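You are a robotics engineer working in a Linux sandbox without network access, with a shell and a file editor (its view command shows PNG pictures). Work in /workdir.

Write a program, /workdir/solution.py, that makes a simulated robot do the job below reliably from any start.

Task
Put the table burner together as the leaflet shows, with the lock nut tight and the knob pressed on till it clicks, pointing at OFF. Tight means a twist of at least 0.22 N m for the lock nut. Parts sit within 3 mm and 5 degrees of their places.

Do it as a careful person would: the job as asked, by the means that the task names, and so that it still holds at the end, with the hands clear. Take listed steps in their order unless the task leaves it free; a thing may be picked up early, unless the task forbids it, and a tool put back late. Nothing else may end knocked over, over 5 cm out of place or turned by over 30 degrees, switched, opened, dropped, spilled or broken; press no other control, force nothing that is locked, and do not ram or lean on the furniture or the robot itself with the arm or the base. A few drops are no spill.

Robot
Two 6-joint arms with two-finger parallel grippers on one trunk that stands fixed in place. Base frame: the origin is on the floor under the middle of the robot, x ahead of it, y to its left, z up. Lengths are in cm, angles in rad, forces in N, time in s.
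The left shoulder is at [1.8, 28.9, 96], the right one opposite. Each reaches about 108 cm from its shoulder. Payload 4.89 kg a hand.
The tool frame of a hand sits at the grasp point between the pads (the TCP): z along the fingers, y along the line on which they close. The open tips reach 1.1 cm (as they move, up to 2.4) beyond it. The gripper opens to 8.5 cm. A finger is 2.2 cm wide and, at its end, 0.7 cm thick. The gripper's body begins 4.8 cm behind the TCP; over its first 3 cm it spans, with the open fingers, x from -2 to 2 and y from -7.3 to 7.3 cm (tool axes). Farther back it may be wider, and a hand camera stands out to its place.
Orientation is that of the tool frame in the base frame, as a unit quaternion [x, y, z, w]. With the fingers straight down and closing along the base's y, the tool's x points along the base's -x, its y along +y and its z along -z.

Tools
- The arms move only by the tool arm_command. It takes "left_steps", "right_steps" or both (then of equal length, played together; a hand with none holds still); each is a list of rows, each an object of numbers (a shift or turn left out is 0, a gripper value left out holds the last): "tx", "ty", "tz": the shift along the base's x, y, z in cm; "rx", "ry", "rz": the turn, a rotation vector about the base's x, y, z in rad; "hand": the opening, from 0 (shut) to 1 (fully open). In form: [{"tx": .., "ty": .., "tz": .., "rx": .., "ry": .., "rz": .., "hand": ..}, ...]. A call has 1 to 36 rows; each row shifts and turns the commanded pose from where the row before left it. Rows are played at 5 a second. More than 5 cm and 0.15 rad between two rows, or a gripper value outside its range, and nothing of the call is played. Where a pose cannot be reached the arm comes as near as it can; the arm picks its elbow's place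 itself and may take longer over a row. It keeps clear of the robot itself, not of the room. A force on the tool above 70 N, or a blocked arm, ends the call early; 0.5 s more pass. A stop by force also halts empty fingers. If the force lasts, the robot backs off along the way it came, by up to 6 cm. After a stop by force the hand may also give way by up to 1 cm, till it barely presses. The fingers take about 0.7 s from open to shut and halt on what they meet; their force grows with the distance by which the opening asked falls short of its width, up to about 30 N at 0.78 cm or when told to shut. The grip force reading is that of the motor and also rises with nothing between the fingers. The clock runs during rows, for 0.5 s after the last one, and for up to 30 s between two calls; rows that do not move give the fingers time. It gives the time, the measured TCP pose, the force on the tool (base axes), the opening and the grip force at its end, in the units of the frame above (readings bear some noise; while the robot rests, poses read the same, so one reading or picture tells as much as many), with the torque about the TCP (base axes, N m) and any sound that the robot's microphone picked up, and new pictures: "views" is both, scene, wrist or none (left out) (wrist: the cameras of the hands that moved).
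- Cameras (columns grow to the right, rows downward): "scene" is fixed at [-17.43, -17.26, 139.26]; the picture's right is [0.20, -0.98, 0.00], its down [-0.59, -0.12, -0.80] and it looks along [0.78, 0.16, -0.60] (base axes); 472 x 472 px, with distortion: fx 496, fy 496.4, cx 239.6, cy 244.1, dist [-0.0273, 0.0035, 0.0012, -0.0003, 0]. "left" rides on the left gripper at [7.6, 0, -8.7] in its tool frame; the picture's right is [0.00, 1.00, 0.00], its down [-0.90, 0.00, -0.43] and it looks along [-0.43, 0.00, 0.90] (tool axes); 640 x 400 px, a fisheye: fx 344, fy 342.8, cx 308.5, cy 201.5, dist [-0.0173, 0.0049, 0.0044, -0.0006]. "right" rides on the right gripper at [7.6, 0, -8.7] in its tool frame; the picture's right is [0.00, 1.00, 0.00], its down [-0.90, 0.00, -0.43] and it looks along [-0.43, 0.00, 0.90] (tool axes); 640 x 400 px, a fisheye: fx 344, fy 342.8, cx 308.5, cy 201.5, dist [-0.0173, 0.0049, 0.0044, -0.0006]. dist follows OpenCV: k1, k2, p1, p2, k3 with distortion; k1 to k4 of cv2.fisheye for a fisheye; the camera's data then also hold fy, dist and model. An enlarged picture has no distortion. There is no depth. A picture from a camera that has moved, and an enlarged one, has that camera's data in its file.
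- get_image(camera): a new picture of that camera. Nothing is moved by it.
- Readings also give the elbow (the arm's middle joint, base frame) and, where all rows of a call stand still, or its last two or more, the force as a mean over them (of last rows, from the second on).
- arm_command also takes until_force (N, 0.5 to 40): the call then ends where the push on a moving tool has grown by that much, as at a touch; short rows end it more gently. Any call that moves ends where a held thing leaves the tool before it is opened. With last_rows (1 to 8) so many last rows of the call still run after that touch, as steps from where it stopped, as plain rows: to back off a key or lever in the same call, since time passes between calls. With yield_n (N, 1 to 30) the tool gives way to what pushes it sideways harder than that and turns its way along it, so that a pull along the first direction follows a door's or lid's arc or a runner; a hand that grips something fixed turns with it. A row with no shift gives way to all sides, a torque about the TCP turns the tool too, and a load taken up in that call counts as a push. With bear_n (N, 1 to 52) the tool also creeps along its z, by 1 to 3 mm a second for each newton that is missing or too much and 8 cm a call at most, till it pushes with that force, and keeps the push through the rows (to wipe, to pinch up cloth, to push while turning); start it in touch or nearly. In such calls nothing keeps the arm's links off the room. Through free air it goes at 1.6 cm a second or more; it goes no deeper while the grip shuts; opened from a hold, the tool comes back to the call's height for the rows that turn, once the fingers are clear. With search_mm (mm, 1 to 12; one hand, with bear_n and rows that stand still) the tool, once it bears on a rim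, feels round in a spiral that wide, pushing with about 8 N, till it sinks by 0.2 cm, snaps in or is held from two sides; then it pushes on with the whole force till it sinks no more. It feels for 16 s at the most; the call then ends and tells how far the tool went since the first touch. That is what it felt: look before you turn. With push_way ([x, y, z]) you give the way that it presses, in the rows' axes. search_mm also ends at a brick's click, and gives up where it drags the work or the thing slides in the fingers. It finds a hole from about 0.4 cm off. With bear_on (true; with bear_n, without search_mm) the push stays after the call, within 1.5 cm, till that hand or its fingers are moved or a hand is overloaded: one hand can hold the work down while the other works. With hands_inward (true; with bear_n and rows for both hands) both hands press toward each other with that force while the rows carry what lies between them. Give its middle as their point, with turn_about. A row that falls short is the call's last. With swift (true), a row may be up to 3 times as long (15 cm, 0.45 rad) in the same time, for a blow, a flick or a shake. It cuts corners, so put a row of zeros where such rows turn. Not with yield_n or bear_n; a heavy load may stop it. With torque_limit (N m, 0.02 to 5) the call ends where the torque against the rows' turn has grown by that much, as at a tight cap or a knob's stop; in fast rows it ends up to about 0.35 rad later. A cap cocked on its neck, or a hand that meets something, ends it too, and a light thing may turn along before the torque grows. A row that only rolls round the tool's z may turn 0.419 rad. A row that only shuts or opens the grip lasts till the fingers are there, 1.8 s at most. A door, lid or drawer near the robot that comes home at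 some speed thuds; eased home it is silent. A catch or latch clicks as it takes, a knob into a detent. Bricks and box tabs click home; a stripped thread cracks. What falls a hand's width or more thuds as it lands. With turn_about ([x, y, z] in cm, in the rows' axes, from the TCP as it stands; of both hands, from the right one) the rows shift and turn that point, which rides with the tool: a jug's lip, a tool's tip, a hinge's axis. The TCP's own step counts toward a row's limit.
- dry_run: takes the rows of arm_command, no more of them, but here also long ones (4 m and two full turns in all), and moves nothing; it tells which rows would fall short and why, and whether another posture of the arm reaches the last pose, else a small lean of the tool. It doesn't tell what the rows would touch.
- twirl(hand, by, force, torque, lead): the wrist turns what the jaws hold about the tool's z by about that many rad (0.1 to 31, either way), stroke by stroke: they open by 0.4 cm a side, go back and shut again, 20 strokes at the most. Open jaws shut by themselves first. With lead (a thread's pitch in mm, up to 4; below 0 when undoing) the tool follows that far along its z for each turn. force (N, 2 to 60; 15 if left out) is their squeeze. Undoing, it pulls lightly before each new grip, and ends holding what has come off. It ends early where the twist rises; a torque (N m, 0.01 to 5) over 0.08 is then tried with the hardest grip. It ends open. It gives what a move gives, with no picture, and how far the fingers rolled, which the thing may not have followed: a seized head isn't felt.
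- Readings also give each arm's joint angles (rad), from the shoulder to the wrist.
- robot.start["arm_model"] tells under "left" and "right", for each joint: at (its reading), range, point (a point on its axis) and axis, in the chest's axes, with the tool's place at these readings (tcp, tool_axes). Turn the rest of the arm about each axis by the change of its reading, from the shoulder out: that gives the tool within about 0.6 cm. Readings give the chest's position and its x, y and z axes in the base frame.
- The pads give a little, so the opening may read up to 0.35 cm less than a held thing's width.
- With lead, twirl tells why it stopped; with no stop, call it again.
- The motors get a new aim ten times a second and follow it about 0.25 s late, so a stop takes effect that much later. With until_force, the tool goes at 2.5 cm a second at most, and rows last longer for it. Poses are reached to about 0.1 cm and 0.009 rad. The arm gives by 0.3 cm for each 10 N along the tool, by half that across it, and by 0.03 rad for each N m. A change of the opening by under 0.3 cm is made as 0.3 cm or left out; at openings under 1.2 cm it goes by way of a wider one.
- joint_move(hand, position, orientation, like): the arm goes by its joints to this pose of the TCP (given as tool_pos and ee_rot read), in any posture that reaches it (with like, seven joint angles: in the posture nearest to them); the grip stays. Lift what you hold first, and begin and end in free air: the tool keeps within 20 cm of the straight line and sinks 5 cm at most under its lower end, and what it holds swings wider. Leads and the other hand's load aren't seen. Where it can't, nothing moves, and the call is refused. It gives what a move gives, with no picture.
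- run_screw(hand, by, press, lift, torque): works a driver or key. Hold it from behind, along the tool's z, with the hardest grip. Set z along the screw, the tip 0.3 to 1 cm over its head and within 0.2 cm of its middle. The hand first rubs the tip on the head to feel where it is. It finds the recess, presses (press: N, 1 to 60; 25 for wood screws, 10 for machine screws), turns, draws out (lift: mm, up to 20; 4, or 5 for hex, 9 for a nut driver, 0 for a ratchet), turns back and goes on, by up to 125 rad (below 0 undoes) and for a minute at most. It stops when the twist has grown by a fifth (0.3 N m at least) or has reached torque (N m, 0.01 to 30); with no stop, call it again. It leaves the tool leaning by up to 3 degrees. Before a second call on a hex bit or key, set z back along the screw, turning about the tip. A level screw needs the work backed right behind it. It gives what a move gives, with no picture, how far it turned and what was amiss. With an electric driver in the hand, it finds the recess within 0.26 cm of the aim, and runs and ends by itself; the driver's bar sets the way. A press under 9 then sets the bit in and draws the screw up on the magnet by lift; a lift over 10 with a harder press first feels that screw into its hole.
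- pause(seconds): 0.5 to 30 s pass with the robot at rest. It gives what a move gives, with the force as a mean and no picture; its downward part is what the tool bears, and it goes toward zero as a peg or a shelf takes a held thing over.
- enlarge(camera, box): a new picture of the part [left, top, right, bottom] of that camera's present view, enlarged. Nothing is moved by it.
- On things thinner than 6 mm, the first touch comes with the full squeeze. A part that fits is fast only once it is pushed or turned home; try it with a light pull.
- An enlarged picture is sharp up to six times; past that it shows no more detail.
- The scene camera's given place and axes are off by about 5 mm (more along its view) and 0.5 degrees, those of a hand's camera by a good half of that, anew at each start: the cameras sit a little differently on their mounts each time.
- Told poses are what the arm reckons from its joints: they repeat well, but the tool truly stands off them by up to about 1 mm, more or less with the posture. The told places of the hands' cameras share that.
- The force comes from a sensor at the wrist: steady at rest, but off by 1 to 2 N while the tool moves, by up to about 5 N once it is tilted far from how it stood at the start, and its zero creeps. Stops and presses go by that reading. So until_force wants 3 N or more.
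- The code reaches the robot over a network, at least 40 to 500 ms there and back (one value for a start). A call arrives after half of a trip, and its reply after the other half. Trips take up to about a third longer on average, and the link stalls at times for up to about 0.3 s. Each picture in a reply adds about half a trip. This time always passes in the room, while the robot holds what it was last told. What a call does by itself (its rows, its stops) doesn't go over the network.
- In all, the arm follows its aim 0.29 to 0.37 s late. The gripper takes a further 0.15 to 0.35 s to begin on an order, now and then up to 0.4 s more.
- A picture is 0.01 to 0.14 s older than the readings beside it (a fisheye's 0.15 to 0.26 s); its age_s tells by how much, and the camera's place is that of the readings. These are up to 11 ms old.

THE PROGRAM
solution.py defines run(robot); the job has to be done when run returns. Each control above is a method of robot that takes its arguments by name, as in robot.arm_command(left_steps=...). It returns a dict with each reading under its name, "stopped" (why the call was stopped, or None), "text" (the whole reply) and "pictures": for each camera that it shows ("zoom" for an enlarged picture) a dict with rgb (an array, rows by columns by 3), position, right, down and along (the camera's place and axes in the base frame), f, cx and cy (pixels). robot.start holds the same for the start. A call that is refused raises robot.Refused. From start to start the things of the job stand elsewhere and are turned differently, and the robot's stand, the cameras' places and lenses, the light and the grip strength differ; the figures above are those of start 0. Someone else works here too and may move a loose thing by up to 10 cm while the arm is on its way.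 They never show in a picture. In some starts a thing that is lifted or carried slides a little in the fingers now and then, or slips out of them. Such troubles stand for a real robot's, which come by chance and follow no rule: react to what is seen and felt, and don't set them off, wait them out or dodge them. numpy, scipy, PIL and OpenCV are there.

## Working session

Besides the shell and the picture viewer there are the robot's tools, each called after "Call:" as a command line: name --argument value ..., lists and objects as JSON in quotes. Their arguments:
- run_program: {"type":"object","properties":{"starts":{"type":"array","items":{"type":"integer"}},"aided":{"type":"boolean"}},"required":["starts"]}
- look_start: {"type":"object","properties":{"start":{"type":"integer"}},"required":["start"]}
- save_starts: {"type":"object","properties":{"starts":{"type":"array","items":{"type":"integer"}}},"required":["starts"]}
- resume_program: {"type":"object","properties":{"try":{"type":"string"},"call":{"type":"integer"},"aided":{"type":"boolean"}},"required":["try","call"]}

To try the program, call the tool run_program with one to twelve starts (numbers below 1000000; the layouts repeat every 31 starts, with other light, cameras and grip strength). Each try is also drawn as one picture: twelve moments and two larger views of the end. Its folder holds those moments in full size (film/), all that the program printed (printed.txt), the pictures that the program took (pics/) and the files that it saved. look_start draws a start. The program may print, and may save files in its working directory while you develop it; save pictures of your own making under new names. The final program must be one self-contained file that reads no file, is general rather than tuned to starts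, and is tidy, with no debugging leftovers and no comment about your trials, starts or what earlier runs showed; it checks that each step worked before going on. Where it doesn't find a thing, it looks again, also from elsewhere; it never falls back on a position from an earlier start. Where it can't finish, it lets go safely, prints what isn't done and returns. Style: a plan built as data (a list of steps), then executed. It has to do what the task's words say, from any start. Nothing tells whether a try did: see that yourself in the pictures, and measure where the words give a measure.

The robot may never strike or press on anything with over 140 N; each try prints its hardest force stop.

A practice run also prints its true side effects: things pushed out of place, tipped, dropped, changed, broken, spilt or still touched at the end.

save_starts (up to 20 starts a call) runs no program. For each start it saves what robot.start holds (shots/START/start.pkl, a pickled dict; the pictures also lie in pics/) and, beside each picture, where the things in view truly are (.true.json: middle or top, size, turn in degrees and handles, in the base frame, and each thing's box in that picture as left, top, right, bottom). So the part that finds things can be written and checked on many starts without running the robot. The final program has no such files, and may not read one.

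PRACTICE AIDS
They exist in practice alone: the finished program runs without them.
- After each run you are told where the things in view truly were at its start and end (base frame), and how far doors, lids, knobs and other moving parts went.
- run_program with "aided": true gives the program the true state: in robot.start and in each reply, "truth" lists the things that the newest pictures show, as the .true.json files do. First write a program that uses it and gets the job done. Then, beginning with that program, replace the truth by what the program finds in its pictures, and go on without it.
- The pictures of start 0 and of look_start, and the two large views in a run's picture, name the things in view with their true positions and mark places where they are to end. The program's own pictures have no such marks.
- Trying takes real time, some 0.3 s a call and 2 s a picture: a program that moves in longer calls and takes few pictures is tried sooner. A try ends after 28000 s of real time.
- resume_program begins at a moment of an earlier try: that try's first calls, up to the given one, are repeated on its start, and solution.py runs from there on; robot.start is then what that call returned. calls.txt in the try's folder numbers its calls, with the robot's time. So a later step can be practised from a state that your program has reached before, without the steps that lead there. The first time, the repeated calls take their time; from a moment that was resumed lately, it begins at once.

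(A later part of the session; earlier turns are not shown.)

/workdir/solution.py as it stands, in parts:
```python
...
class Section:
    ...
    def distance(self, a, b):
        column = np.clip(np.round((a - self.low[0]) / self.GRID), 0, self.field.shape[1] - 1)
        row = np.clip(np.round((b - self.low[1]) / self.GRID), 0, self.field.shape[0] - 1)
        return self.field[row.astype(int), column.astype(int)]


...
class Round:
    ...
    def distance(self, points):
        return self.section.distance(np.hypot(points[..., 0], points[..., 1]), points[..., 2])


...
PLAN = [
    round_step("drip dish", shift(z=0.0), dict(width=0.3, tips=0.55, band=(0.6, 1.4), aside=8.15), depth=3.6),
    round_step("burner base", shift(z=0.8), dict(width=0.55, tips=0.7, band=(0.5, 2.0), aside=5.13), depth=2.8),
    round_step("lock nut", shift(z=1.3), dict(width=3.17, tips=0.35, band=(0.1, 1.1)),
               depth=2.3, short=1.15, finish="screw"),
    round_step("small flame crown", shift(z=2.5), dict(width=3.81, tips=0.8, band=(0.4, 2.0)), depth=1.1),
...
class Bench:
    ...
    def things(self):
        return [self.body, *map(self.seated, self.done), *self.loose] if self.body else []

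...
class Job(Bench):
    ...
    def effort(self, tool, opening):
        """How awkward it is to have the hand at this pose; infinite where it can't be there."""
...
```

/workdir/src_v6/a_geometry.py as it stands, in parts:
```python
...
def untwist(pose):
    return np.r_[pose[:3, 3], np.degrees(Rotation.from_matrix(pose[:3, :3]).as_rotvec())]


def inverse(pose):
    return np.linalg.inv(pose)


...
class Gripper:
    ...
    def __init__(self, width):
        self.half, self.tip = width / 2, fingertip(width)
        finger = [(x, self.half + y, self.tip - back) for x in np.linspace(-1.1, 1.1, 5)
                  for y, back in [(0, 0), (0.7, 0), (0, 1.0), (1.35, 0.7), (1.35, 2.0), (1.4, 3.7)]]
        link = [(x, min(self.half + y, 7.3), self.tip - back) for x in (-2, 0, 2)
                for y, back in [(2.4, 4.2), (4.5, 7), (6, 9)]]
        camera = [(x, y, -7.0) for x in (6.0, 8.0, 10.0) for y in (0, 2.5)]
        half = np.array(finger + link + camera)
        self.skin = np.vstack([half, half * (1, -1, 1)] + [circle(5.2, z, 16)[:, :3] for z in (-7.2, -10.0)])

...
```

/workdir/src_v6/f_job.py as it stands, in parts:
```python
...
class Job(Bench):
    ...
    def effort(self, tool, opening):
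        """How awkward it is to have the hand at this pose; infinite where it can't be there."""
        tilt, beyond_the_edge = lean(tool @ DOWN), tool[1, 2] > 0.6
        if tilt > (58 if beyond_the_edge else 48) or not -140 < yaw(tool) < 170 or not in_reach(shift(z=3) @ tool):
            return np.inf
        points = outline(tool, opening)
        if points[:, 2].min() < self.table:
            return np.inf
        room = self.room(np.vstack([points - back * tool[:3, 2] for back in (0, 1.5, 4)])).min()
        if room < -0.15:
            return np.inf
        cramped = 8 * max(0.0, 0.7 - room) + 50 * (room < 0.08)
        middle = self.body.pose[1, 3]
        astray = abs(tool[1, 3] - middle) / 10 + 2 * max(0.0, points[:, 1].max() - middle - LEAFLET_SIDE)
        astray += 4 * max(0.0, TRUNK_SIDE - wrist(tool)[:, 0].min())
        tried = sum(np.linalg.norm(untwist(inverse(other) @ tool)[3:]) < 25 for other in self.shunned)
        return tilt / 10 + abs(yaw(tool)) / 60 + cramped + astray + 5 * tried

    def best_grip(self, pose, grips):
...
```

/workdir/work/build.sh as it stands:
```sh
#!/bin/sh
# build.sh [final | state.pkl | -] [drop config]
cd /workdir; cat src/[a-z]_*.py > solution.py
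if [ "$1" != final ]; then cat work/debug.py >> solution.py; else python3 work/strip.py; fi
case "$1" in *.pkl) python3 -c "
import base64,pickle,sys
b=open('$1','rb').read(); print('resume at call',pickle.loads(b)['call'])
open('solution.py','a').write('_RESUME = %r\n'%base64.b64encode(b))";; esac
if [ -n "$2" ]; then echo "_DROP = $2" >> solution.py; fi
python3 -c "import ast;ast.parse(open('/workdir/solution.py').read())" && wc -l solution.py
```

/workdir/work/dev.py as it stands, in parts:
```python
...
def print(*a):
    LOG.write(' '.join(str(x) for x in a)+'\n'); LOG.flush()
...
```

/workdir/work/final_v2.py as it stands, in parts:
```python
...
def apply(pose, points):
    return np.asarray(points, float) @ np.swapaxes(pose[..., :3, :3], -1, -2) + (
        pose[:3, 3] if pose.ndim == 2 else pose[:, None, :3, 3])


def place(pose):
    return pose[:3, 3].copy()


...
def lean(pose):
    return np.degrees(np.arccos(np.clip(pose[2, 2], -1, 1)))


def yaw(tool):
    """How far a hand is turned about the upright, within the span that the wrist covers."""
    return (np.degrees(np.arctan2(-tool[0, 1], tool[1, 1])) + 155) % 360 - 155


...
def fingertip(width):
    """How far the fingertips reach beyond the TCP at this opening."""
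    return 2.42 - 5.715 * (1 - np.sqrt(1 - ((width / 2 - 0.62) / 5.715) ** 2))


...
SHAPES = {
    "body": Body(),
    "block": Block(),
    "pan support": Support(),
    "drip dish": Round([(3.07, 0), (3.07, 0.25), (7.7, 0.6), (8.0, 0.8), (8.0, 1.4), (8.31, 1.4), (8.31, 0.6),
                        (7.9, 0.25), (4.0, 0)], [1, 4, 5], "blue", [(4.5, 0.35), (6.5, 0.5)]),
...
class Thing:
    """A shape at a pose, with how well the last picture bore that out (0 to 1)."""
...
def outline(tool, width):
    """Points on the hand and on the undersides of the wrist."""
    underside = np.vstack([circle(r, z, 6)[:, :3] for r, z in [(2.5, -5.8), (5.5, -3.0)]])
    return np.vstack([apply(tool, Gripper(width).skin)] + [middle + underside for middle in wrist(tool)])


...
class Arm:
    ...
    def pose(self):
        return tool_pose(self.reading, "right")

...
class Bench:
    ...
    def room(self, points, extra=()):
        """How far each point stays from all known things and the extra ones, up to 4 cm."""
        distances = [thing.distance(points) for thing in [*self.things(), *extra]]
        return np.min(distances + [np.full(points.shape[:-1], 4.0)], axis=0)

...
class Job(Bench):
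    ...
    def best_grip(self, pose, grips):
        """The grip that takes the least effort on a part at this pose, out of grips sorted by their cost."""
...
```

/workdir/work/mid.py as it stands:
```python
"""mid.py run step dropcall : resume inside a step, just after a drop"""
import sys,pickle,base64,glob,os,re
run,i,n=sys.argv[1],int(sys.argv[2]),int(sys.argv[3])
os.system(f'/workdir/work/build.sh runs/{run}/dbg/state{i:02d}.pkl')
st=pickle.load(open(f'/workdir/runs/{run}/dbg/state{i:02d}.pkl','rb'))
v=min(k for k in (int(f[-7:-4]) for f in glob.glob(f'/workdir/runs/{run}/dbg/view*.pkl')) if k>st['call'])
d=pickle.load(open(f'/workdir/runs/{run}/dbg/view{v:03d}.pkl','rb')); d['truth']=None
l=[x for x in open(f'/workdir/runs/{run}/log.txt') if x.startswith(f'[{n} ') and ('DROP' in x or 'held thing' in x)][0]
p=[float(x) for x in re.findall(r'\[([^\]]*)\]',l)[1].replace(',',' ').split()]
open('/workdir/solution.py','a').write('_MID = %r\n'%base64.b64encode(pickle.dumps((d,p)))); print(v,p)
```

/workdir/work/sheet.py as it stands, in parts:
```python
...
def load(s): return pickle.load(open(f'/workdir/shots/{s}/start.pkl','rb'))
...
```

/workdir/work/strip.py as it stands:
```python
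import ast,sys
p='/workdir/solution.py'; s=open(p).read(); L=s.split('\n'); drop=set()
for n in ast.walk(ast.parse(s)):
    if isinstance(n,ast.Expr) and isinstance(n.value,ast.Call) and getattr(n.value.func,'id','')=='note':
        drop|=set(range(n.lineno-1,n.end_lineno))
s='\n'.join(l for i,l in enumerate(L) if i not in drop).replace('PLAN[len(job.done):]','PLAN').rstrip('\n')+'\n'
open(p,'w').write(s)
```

View /workdir/work/a.png

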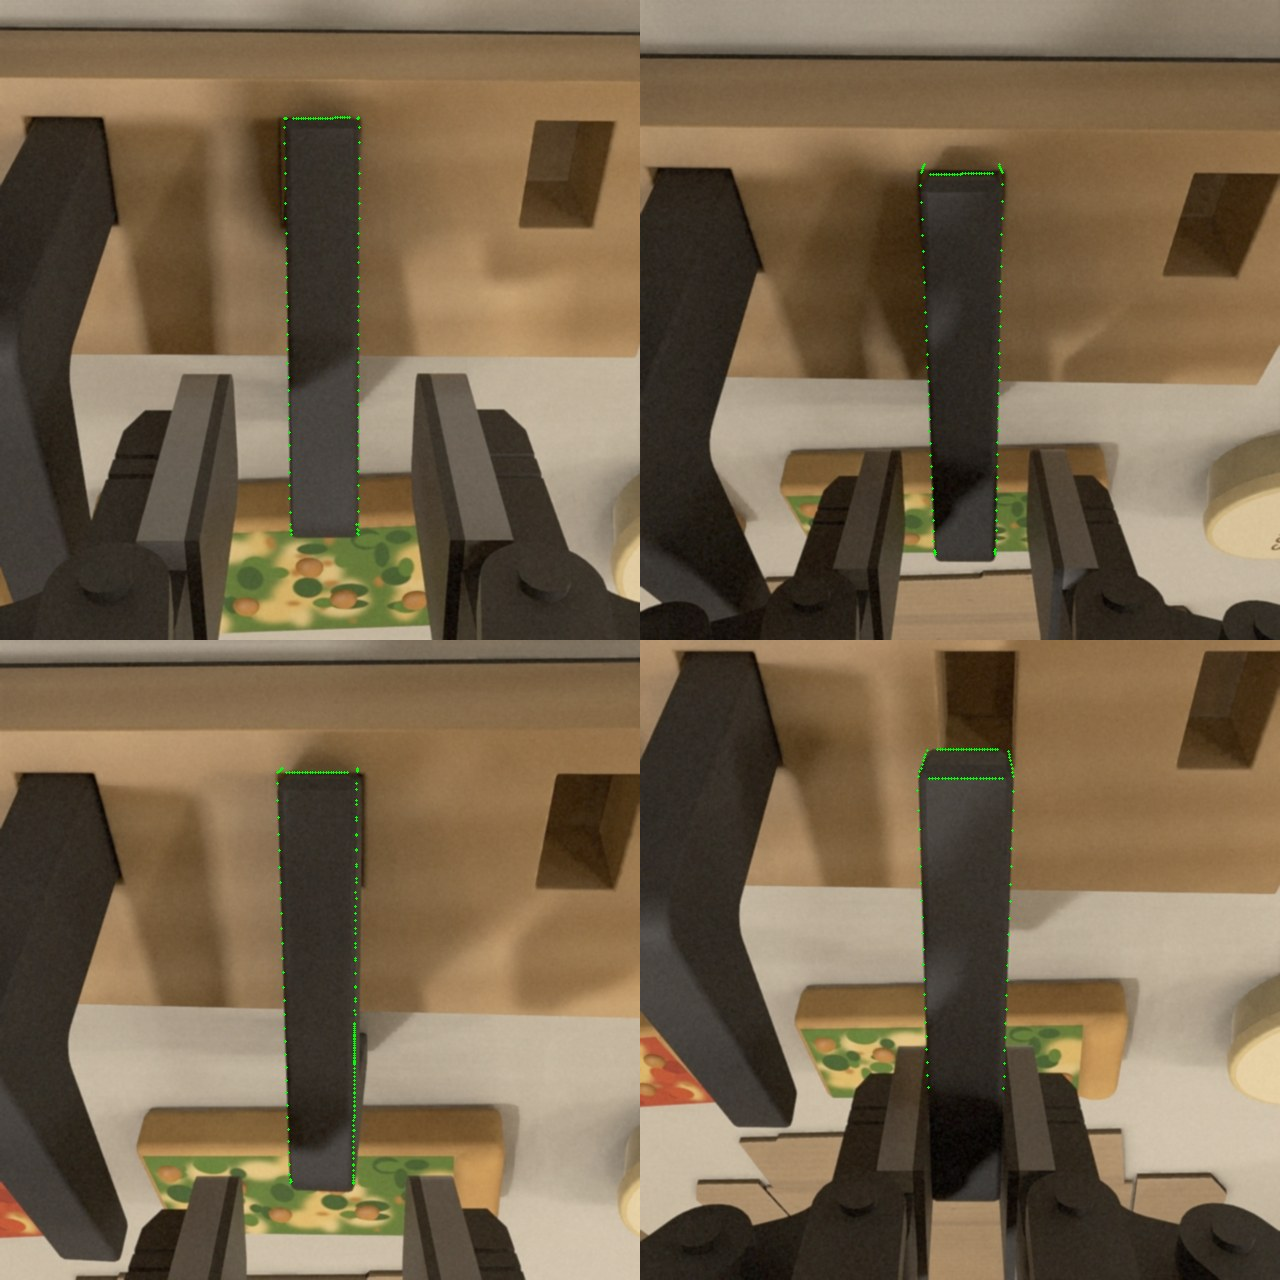

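```bash
cd /workdir && grep -H "" runs/027_*/printed.txt runs/028_*/printed.txt | cut -c1-120 | sed 's/runs.//; s/.printed.txt//' ; cat > work/t_link.py <<'E'
import sys,pickle,importlib.util,numpy as np,time
spec=importlib.util.spec_from_file_location('s',sys.argv[1]); s=importlib.util.module_from_spec(spec); sys.modules['s']=s; spec.loader.exec_module(s)
np.set_printoptions(precision=2,suppress=True)
recs=pickle.load(open('/workdir/runs/035_start1029/dbg/tracks.pkl','rb'))
st=pickle.load(open('/workdir/runs/035_start1029/dbg/state09.pkl','rb'))
n,_,_,others,res,_=[r for r in recs if r[0]==387][0]
un=lambda p:s.Thing(s.SHAPES[p[0]],p[1],p[2])
job=s.Job.__new__(s.Job); job.body=un(others[0]); job.done=[]; job.loose=[un(o) for o in others[1:]]; job.shunned=[]; job.hold=None
thing=un(res)
def dense(tool,w):
    half,tip=w/2,s.fingertip(w)
    p=np.array([(x,sg*(half+np.interp(b,[4.2,7,9],[2.4,4.5,6])),tip-b) for x in (-2,-1,0,1,2) for sg in (-1,1) for b in np.arange(4.2,8,.1)])
    return job.room(s.apply(tool,p)).min()
for k in range(6):
    t0=time.process_time(); g,e=job.best_grip(thing.pose,s.SUPPORT_GRIPS); tool=thing.pose@g.tool
    print(round(e,1),g.fits,g.width,g.spare,s.place(tool),'lean %.0f yaw %.0f'%(s.lean(tool@s.DOWN),s.yaw(tool)),'room model %.2f dense link %.2f'%(job.room(s.outline(tool,g.opening)).min(),dense(tool,g.opening)),'%.1fs'%(time.process_time()-t0))
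    job.shunned.append(tool)
E
python3 work/t_link.py work/final_v2.py
```

```text
027_start1001:The small enamel disc: the fingers did not close on it as they should
027_start1001:The gas knob: a move was stopped in row 7 (right hand): the held thing left the tool; the
027_start1001:The pan support: a move was stopped in row 7 (right hand): the held thing left the tool; 
027_start1001:The pan support: it does not go into its place
027_start1001:The pan support: it does not go into its place
027_start1002:The drip dish: it has slipped out of the fingers
027_start1004:The drip dish: a move was stopped in row 6 (right hand): the held thing left the tool; th
027_start1004:The pan support: a move was stopped in row 16 (right hand): the held thing left the tool;
027_start1004:Stopped, as the pan support is not to be seen. Not done: pan support.
027_start1005:The lock nut: it is not where it was
027_start1005:The lock nut: a move was stopped in row 6 (right hand): the held thing left the tool; the
027_start1005:The small enamel disc: a move was stopped in row 17 (right hand): the held thing left the
027_start1006:The drip dish: a move was stopped in row 7 (right hand): the held thing left the tool; th
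027_start1006:The enamel ring: a move was stopped in row 5 (right hand): the held thing left the tool; 
027_start1009:The drip dish: the fingers met something on their way down
027_start1010:The lock nut: the fingers did not close on it as they should
027_start1010:The pan support: it met something on its way down
027_start1010:The pan support: it does not go into its place
027_start1010:The pan support: it does not go into its place
027_start1011:The enamel ring: the fingers did not close on it as they should
027_start1011:The gas knob: a move was stopped in row 7 (right hand): the held thing left the tool; the
027_start1011:The pan support: it does not go into its place
028_start1014:The drip dish: it is not where it was
028_start1014:The lock nut: a move was stopped in row 6 (right hand): the held thing left the tool; the
028_start1014:The small enamel disc: a move was stopped in row 7 (right hand): the held thing left the 
028_start1018:The burner base: a move was stopped in row 5 (right hand): the held thing left the tool; 
028_start1018:The small enamel disc: a move was stopped in row 9 (right hand): the held thing left the 
028_start1021:The enamel ring: a move was stopped in row 5 (right hand): the held thing left the tool; 
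028_start1021:The pan support: it does not sit well in the fingers
028_start1023:The drip dish: it is not where it was
028_start1023:The lock nut: a move was stopped in row 5 (right hand): the held thing left the tool; the
26.2 False 1.21 1.4 [90.27 -1.41 79.18] lean 10 yaw -6 room model 0.19 dense link -0.34 0.1s
31.2 False 1.21 1.4 [90.27 -1.41 79.18] lean 10 yaw -6 room model 0.19 dense link -0.34 0.1s
36.2 False 1.21 1.4 [90.27 -1.41 79.18] lean 10 yaw -6 room model 0.19 dense link -0.34 0.1s
41.2 False 1.21 1.4 [90.27 -1.41 79.18] lean 10 yaw -6 room model 0.19 dense link -0.34 0.1s
46.2 False 1.21 1.4 [90.27 -1.41 79.18] lean 10 yaw -6 room model 0.19 dense link -0.34 0.1s
51.2 False 1.21 1.4 [90.27 -1.41 79.18] lean 10 yaw -6 room model 0.19 dense link -0.34 0.1s
```

```bash
cd /workdir && cat work/ed.py && python3 - <<'E'
import re
def sub(f,a,b):
    s=open(f).read(); assert s.count(a)==1,(f,a,s.count(a)); open(f,'w').write(s.replace(a,b))
sub('src/a_geometry.py','for y, back in [(2.4, 4.2), (4.5, 7), (6, 9)]]','for y, back in [(2.4, 4.2), (3.1, 5.1), (3.8, 6.0), (4.5, 7), (6, 9)]]')
sub('src/f_job.py','''        tried = sum(np.linalg.norm(untwist(inverse(other) @ tool)[3:]) < 25 for other in self.shunned)
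        return tilt / 10 + abs(yaw(tool)) / 60 + cramped + astray + 5 * tried
''','''        gaps = [np.linalg.norm(untwist(inverse(other) @ tool) / (2, 2, 2, 25, 25, 25)) for other in self.shunned]
        tried = sum(np.exp(-gap ** 2) for gap in gaps)
        return tilt / 10 + abs(yaw(tool)) / 60 + cramped + astray + 10 * tried
''')
E
work/build.sh final; python3 work/t_link.py solution.py; python3 - <<'E'
import importlib.util,sys,time
for f in ('work/final_v2.py','solution.py'):
    t=time.process_time(); spec=importlib.util.spec_from_file_location('s',f); s=importlib.util.module_from_spec(spec); sys.modules['s']=s; spec.loader.exec_module(s)
    print(f,'%.1fs'%(time.process_time()-t),[len(p.grips) for p in s.PLAN[:9]])
E
```

```text
def sub(p, a, b, n=1):
    p='/workdir/'+p; s=open(p).read(); assert s.count(a)>=1, (p,a); s=s.replace(a,b) if n==0 else s.replace(a,b,n); open(p,'w').write(s)
def cut(p, a, b, new):
    p='/workdir/'+p; s=open(p).read(); i=s.index(a); j=s.index(b,i) if b else len(s); open(p,'w').write(s[:i]+new+s[j:])
1598 solution.py
28.2 False 1.21 1.4 [90.2  -1.4  79.58] lean 10 yaw -6 room model 0.19 dense link -0.17 0.1s
29.9 False 1.21 1.4 [93.25 -1.73 80.53] lean 25 yaw -6 room model 0.24 dense link -0.06 0.1s
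37.9 False 1.21 1.4 [89.67 -1.34 79.72] lean 25 yaw -6 room model 0.21 dense link -0.10 0.2s
40.2 False 1.21 1.4 [93.25 -1.73 80.53] lean 25 yaw -6 room model 0.24 dense link -0.06 0.2s
45.7 False 1.21 1.4 [90.2  -1.4  79.58] lean 10 yaw -6 room model 0.19 dense link -0.17 0.2s
50.5 False 1.21 1.4 [92.45 -1.64 80.6 ] lean 25 yaw -6 room model 0.23 dense link -0.07 0.1s
work/final_v2.py 3.0s [384, 3168, 6696, 8160, 7728, 6240, 5664, 8208, 3678]
solution.py 2.6s [384, 2784, 6696, 8160, 7728, 5184, 5664, 8208, 3678]
```

```bash
cd /workdir && cat > work/t_cmp.py <<'E'
import sys,pickle,importlib.util,numpy as np,glob,re
np.set_printoptions(precision=1,suppress=True)
def load(f,n):
    spec=importlib.util.spec_from_file_location(n,f); s=importlib.util.module_from_spec(spec); sys.modules[n]=s; spec.loader.exec_module(s); return s
A,B=load('work/final_v2.py','a'),load('solution.py','b')
tot=same=0
for d in sorted(glob.glob('runs/02[1-9]_*')+glob.glob('runs/03[1-6]_*')):
    try: recs=pickle.load(open(d+'/dbg/tracks.pkl','rb')); log=open(d+'/log.txt').read()
    except Exception: continue
    calls=[int(m) for m in re.findall(r'\[(\d+) \d+s\] grip ',log)]
    for c in calls:
        r=[r for r in recs if c<r[0]<=c+4 and r[4][0] not in('body','block') and r[4][2]>0.52]
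        if not r or not r[0][3] or r[0][3][0][0]!='body': continue
        n,_,_,others,res,_=r[0]; out=[]
        for s in (A,B):
            un=lambda p:s.Thing(s.SHAPES[p[0]],p[1],p[2])
            job=s.Job.__new__(s.Job); job.body=un(others[0]); job.done=[]; job.loose=[un(o) for o in others[1:]]; job.shunned=[]; job.hold=None
            step=[p for p in s.PLAN if p.part==res[0]][0]
            g,e=job.best_grip(res[1],step.grips); out.append((g,e))
        tot+=1
        (ga,ea),(gb,eb)=out
        if (ga is None)==(gb is None) and (ga is None or (np.allclose(ga.tool,gb.tool) and ga.spare==gb.spare)): same+=1; continue
        f=lambda g,e:None if g is None else (round(float(e),1),g.fits,g.width,g.spare,round(A.lean(res[1]@g.tool@A.DOWN)),round(A.yaw(res[1]@g.tool)))
        print(d[5:],n,res[0],A.place(res[1]),round(A.lean(res[1])),f(ga,ea),'->',f(gb,eb),flush=True)
print(tot,same)
E
timeout 560 python3 work/t_cmp.py
```

```text
021_start17 94 lock nut [ 40.7 -14.6  74. ] 0 (2.7, True, 3.17, 1.4, 0, 45) -> (4.3, True, 3.17, 1.4, 0, 30)
021_start2 110 lock nut [ 39.9 -11.3  74. ] 0 (2.7, True, 3.17, 1.4, 0, -45) -> (3.9, True, 3.17, 1.4, 0, -30)
021_start7 427 pan support [ 70.8 -13.2  74.5] 90 (22.5, False, 2.0, 1.4, 0, 52) -> (24.5, False, 2.0, 1.4, 0, 52)
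022_start17 99 lock nut [ 40.7 -14.6  74.1] 0 (2.8, True, 3.17, 1.4, 0, 45) -> (3.7, True, 3.17, 1.4, 0, 30)
022_start2 97 lock nut [ 39.9 -11.3  73.9] 0 (2.8, True, 3.17, 1.4, 0, -45) -> (3.7, True, 3.17, 1.4, 0, -30)
022_start26 510 pan support [69.2 -2.3 74.5] 90 (24.0, False, 2.0, 1.4, 0, -45) -> (25.6, False, 2.0, 1.4, 15, -45)
029_start1026 174 small flame crown [ 66.1 -23.4  74. ] 0 (2.9, True, 3.81, 1.4, 0, -45) -> (3.1, True, 3.81, 1.4, 0, 60)
035_start1029 387 pan support [87.3 -1.1 76.5] 65 (26.2, False, 1.21, 1.4, 10, -6) -> (28.2, False, 1.21, 1.4, 10, -6)
035_start1029 409 pan support [87.2 -1.1 76.4] 65 (26.5, False, 1.21, 1.4, 10, -7) -> (27.3, False, 1.21, 1.4, 10, -7)
035_start1029 431 pan support [87.4 -1.  76.5] 67 (26.9, False, 1.21, 1.4, 24, -5) -> (29.6, False, 1.21, 1.4, 9, -5)
035_start1029 453 pan support [87.4 -1.1 76.5] 65 (26.6, False, 1.21, 1.4, 11, -6) -> (29.9, False, 1.21, 1.4, 26, -6)
035_start1029 475 pan support [87.3 -1.  76.6] 66 (26.7, False, 1.21, 1.4, 9, -5) -> (29.9, False, 1.21, 1.4, 24, -5)
035_start1029 497 pan support [87.3 -1.  76.6] 66 (26.7, False, 1.21, 1.4, 10, -5) -> (29.9, False, 1.21, 1.4, 24, -5)
035_start1029 519 pan support [87.4 -1.  76.5] 66 (26.7, False, 1.21, 1.4, 9, -6) -> (29.9, False, 1.21, 1.4, 24, -6)
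035_start1029 553 pan support [87.3 -1.1 76.4] 65 (26.1, False, 1.21, 1.4, 25, -8) -> (26.6, False, 1.21, 1.4, 11, -8)
739 724
```

```bash
cd /workdir && cat > work/t_nut.py <<'E'
import sys,pickle,importlib.util,numpy as np
np.set_printoptions(precision=2,suppress=True)
spec=importlib.util.spec_from_file_location('s','solution.py'); s=importlib.util.module_from_spec(spec); sys.modules['s']=s; spec.loader.exec_module(s)
for d,c in (('021_start17',94),('021_start2',110),('029_start1026',174)):
    recs=pickle.load(open(f'runs/{d}/dbg/tracks.pkl','rb')); n,_,_,others,res,_=[r for r in recs if r[0]==c][0]
    un=lambda p:s.Thing(s.SHAPES[p[0]],p[1],p[2])
    job=s.Job.__new__(s.Job); job.body=un(others[0]); job.done=[]; job.loose=[un(o) for o in others[1:]]; job.shunned=[]; job.hold=None
    step=[p for p in s.PLAN if p.part==res[0]][0]; print(d)
    for g in step.grips:
        tool=res[1]@g.tool
        if g.fits and abs(s.yaw(tool))<76:
            pts=s.outline(tool,g.opening); pts=np.vstack([pts-b*tool[:3,2] for b in (0,1.5,4)])
            ds=[(round(float(t.distance(pts).min()),2),o[0]) for t,o in zip(job.things(),others)]
            print('  ',g.spare,round(s.yaw(tool)),round(g.cost+job.effort(tool,g.opening),1),sorted(ds)[:2])
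E
python3 work/t_nut.py
```

```text
021_start17
   1.4 0 inf [(-0.26, 'gas knob'), (2.05, 'body')]
   1.4 15 inf [(-0.34, 'gas knob'), (1.73, 'body')]
   1.4 30 4.3 [(0.34, 'gas knob'), (0.59, 'body')]
   1.4 45 6.5 [(0.09, 'body'), (1.02, 'gas knob')]
   1.4 60 inf [(-0.4, 'body'), (1.7, 'gas knob')]
   1.4 75 inf [(-0.42, 'body'), (2.34, 'gas knob')]
   1.4 -75 inf [(-0.43, 'body'), (1.78, 'gas knob')]
   1.4 -60 inf [(-0.42, 'body'), (1.14, 'gas knob')]
   1.4 -45 57.7 [(-0.06, 'body'), (0.42, 'gas knob')]
   1.4 -30 inf [(-0.28, 'gas knob'), (0.48, 'body')]
   1.4 -15 inf [(-0.28, 'gas knob'), (1.48, 'body')]
   0.5 0 10.0 [(0.18, 'gas knob'), (2.05, 'body')]
   0.5 15 61.3 [(0.04, 'gas knob'), (1.84, 'body')]
   0.5 30 8.2 [(0.46, 'gas knob'), (0.8, 'body')]
   0.5 45 9.3 [(0.35, 'body'), (1.06, 'gas knob')]
   0.5 60 62.6 [(-0.02, 'body'), (1.68, 'gas knob')]
   0.5 75 63.3 [(-0.07, 'body'), (2.18, 'gas knob')]
   0.5 -75 62.9 [(-0.03, 'body'), (1.74, 'gas knob')]
   0.5 -60 63.0 [(-0.06, 'body'), (1.14, 'gas knob')]
   0.5 -45 10.1 [(0.26, 'body'), (0.54, 'gas knob')]
   0.5 -30 61.4 [(0.06, 'gas knob'), (0.56, 'body')]
   0.5 -15 10.2 [(0.18, 'gas knob'), (1.48, 'body')]
021_start2
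   1.4 0 56.8 [(-0.08, 'gas knob'), (2.19, 'body')]
   1.4 15 inf [(-0.16, 'gas knob'), (1.51, 'body')]
   1.4 30 57.3 [(-0.08, 'gas knob'), (0.51, 'body')]
   1.4 45 57.3 [(-0.05, 'body'), (0.66, 'gas knob')]
   1.4 60 inf [(-0.39, 'body'), (1.36, 'gas knob')]
   1.4 75 inf [(-0.39, 'body'), (2.02, 'gas knob')]
   1.4 -75 inf [(-0.39, 'body'), (2.38, 'gas knob')]
   1.4 -60 inf [(-0.39, 'body'), (1.76, 'gas knob')]
   1.4 -45 56.6 [(0.03, 'body'), (1.04, 'gas knob')]
   1.4 -30 3.9 [(0.34, 'gas knob'), (0.51, 'body')]
   1.4 -15 inf [(-0.22, 'gas knob'), (1.62, 'body')]
   0.5 0 8.1 [(0.37, 'gas knob'), (2.19, 'body')]
   0.5 15 8.9 [(0.31, 'gas knob'), (1.55, 'body')]
   0.5 30 9.4 [(0.27, 'gas knob'), (0.6, 'body')]
   0.5 45 9.7 [(0.27, 'body'), (0.79, 'gas knob')]
   0.5 60 62.7 [(-0.07, 'body'), (1.36, 'gas knob')]
   0.5 75 62.9 [(-0.06, 'body'), (1.96, 'gas knob')]
   0.5 -75 63.0 [(-0.08, 'body'), (2.24, 'gas knob')]
   0.5 -60 62.5 [(-0.05, 'body'), (1.74, 'gas knob')]
   0.5 -45 9.1 [(0.34, 'body'), (1.12, 'gas knob')]
   0.5 -30 7.5 [(0.51, 'gas knob'), (0.73, 'body')]
   0.5 -15 9.7 [(0.21, 'gas knob'), (1.73, 'body')]
029_start1026
   1.4 0 6.7 [(0.13, 'body'), (3.98, 'burner base')]
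   1.4 15 6.9 [(0.13, 'body'), (3.98, 'burner base')]
   1.4 30 7.2 [(0.13, 'body'), (3.98, 'burner base')]
   1.4 45 7.4 [(0.13, 'body'), (3.98, 'burner base')]
   1.4 60 3.1 [(0.82, 'body'), (3.98, 'burner base')]
   1.4 75 3.4 [(1.68, 'body'), (3.98, 'burner base')]
   1.4 -75 3.4 [(2.28, 'body'), (3.98, 'burner base')]
   1.4 -60 3.1 [(1.11, 'body'), (3.98, 'burner base')]
   1.4 -45 4.8 [(0.45, 'body'), (3.98, 'burner base')]
   1.4 -30 7.2 [(0.13, 'body'), (3.98, 'burner base')]
   1.4 -15 6.9 [(0.13, 'body'), (3.98, 'burner base')]
   0.5 0 10.3 [(0.3, 'body'), (3.98, 'burner base')]
   0.5 15 11.7 [(0.15, 'body'), (3.98, 'burner base')]
   0.5 30 12.5 [(0.09, 'body'), (3.98, 'burner base')]
   0.5 45 10.3 [(0.4, 'body'), (3.98, 'burner base')]
   0.5 60 8.1 [(0.88, 'body'), (3.98, 'burner base')]
   0.5 75 8.4 [(1.83, 'body'), (3.98, 'burner base')]
   0.5 -75 8.4 [(2.28, 'body'), (3.98, 'burner base')]
   0.5 -60 8.1 [(1.3, 'body'), (3.98, 'burner base')]
   0.5 -45 7.9 [(0.75, 'body'), (3.98, 'burner base')]
   0.5 -30 11.4 [(0.22, 'body'), (3.98, 'burner base')]
   0.5 -15 62.4 [(0.07, 'body'), (3.98, 'burner base')]
```

```bash
cd /workdir && python3 work/mid.py 029_start1029 9 375 && echo "_ONLY = [9]" >> solution.py
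```

```text
resume at call 367
1760 solution.py
369 [88.95, -1.27, 84.92]
```

Call:
resume_program --try "029_start1029" --call 376 --aided true

```text
start 1029: the program ran to its end; ended at 1154 s after 83 calls; force stops 0; side effects: gr knob on the floor; picture: runs/037_start1029/film.png
truly, at the start (base frame, cm): burner body middle [55.5, -4.5, 78.8], turned -1.0 degrees; pan support middle [89.9, -10.4, 78.1], turned 173.0 degrees; pan support middle [90.4, -6.1, 78.1], turned 173.0 degrees; pan support middle [91.0, -1.7, 78.1], turned 173.0 degrees; pan support middle [91.5, 2.7, 78.1], turned 173.0 degrees; drip dish middle [32.3, 3.6, 74.7], turned -12.0 degrees; burner base middle [28.0, -18.1, 75.0], turned -5.0 degrees; small flame crown middle [71.3, -20.9, 75.0], turned -19.0 degrees; small enamel disc middle [80.6, -22.0, 74.7], turned 20.0 degrees; large flame crown middle [75.5, 5.7, 75.0], turned -1.0 degrees; enamel ring middle [76.3, -9.9, 74.7], turned -7.0 degrees; lock nut middle [39.6, -14.2, 74.6], turned -6.0 degrees; gas knob middle [39.1, -23.3, 75.1], turned -4.0 degrees; leaflet middle [56.8, 25.8, 87.3], turned -4.0 degrees
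truly, at the end (base frame, cm): burner body middle [55.5, -4.5, 78.8], turned -1.0 degrees; pan support middle [89.9, -10.4, 78.1], turned 173.0 degrees; pan support middle [90.4, -6.1, 78.1], turned 173.0 degrees; pan support middle [49.8, -8.8, 83.6], turned -136.0 degrees; pan support middle [50.0, 2.5, 83.6], turned 134.0 degrees; drip dish middle [55.6, -3.2, 80.7], turned -10.0 degrees; burner base middle [55.6, -3.2, 81.8], turned -5.0 degrees; small flame crown middle [55.5, -3.3, 83.5], turned 15.0 degrees; small enamel disc middle [55.5, -3.4, 84.6], turned 18.0 degrees; large flame crown middle [55.6, -3.2, 83.1], turned -1.0 degrees; enamel ring middle [55.6, -3.2, 84.3], turned 9.0 degrees; gas knob middle [53.9, -95.6, 1.1], turned 76.0 degrees; leaflet middle [56.8, 25.8, 87.3], turned -4.0 degrees
truly, parts that move: pizza box inner wall turns from 90 (shut) to 0 (open) degrees: 0 at the start, 0 to 0 on the way, 0 at the end; pizza box wall top turns from 90 (shut) to 0 (open) degrees: -0 at the start, -0 to -0 on the way, -0 at the end
The pan support: the fingers met something on their way down
```

```bash
cd /workdir && work/build.sh final && cp solution.py work/final_v3.py && awk 'length>120' solution.py | wc -l; grep -c "note\|_RESUME\|_DROP\|truth\|open(" solution.py; diff work/final_v2.py solution.py
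```

```text
1598 solution.py
0
0
276c276
<                 for y, back in [(2.4, 4.2), (4.5, 7), (6, 9)]]
---
>                 for y, back in [(2.4, 4.2), (3.1, 5.1), (3.8, 6.0), (4.5, 7), (6, 9)]]
1288,1289c1288,1290
<         tried = sum(np.linalg.norm(untwist(inverse(other) @ tool)[3:]) < 25 for other in self.shunned)
<         return tilt / 10 + abs(yaw(tool)) / 60 + cramped + astray + 5 * tried
---
>         gaps = [np.linalg.norm(untwist(inverse(other) @ tool) / (2, 2, 2, 25, 25, 25)) for other in self.shunned]
>         tried = sum(np.exp(-gap ** 2) for gap in gaps)
>         return tilt / 10 + abs(yaw(tool)) / 60 + cramped + astray + 10 * tried
```

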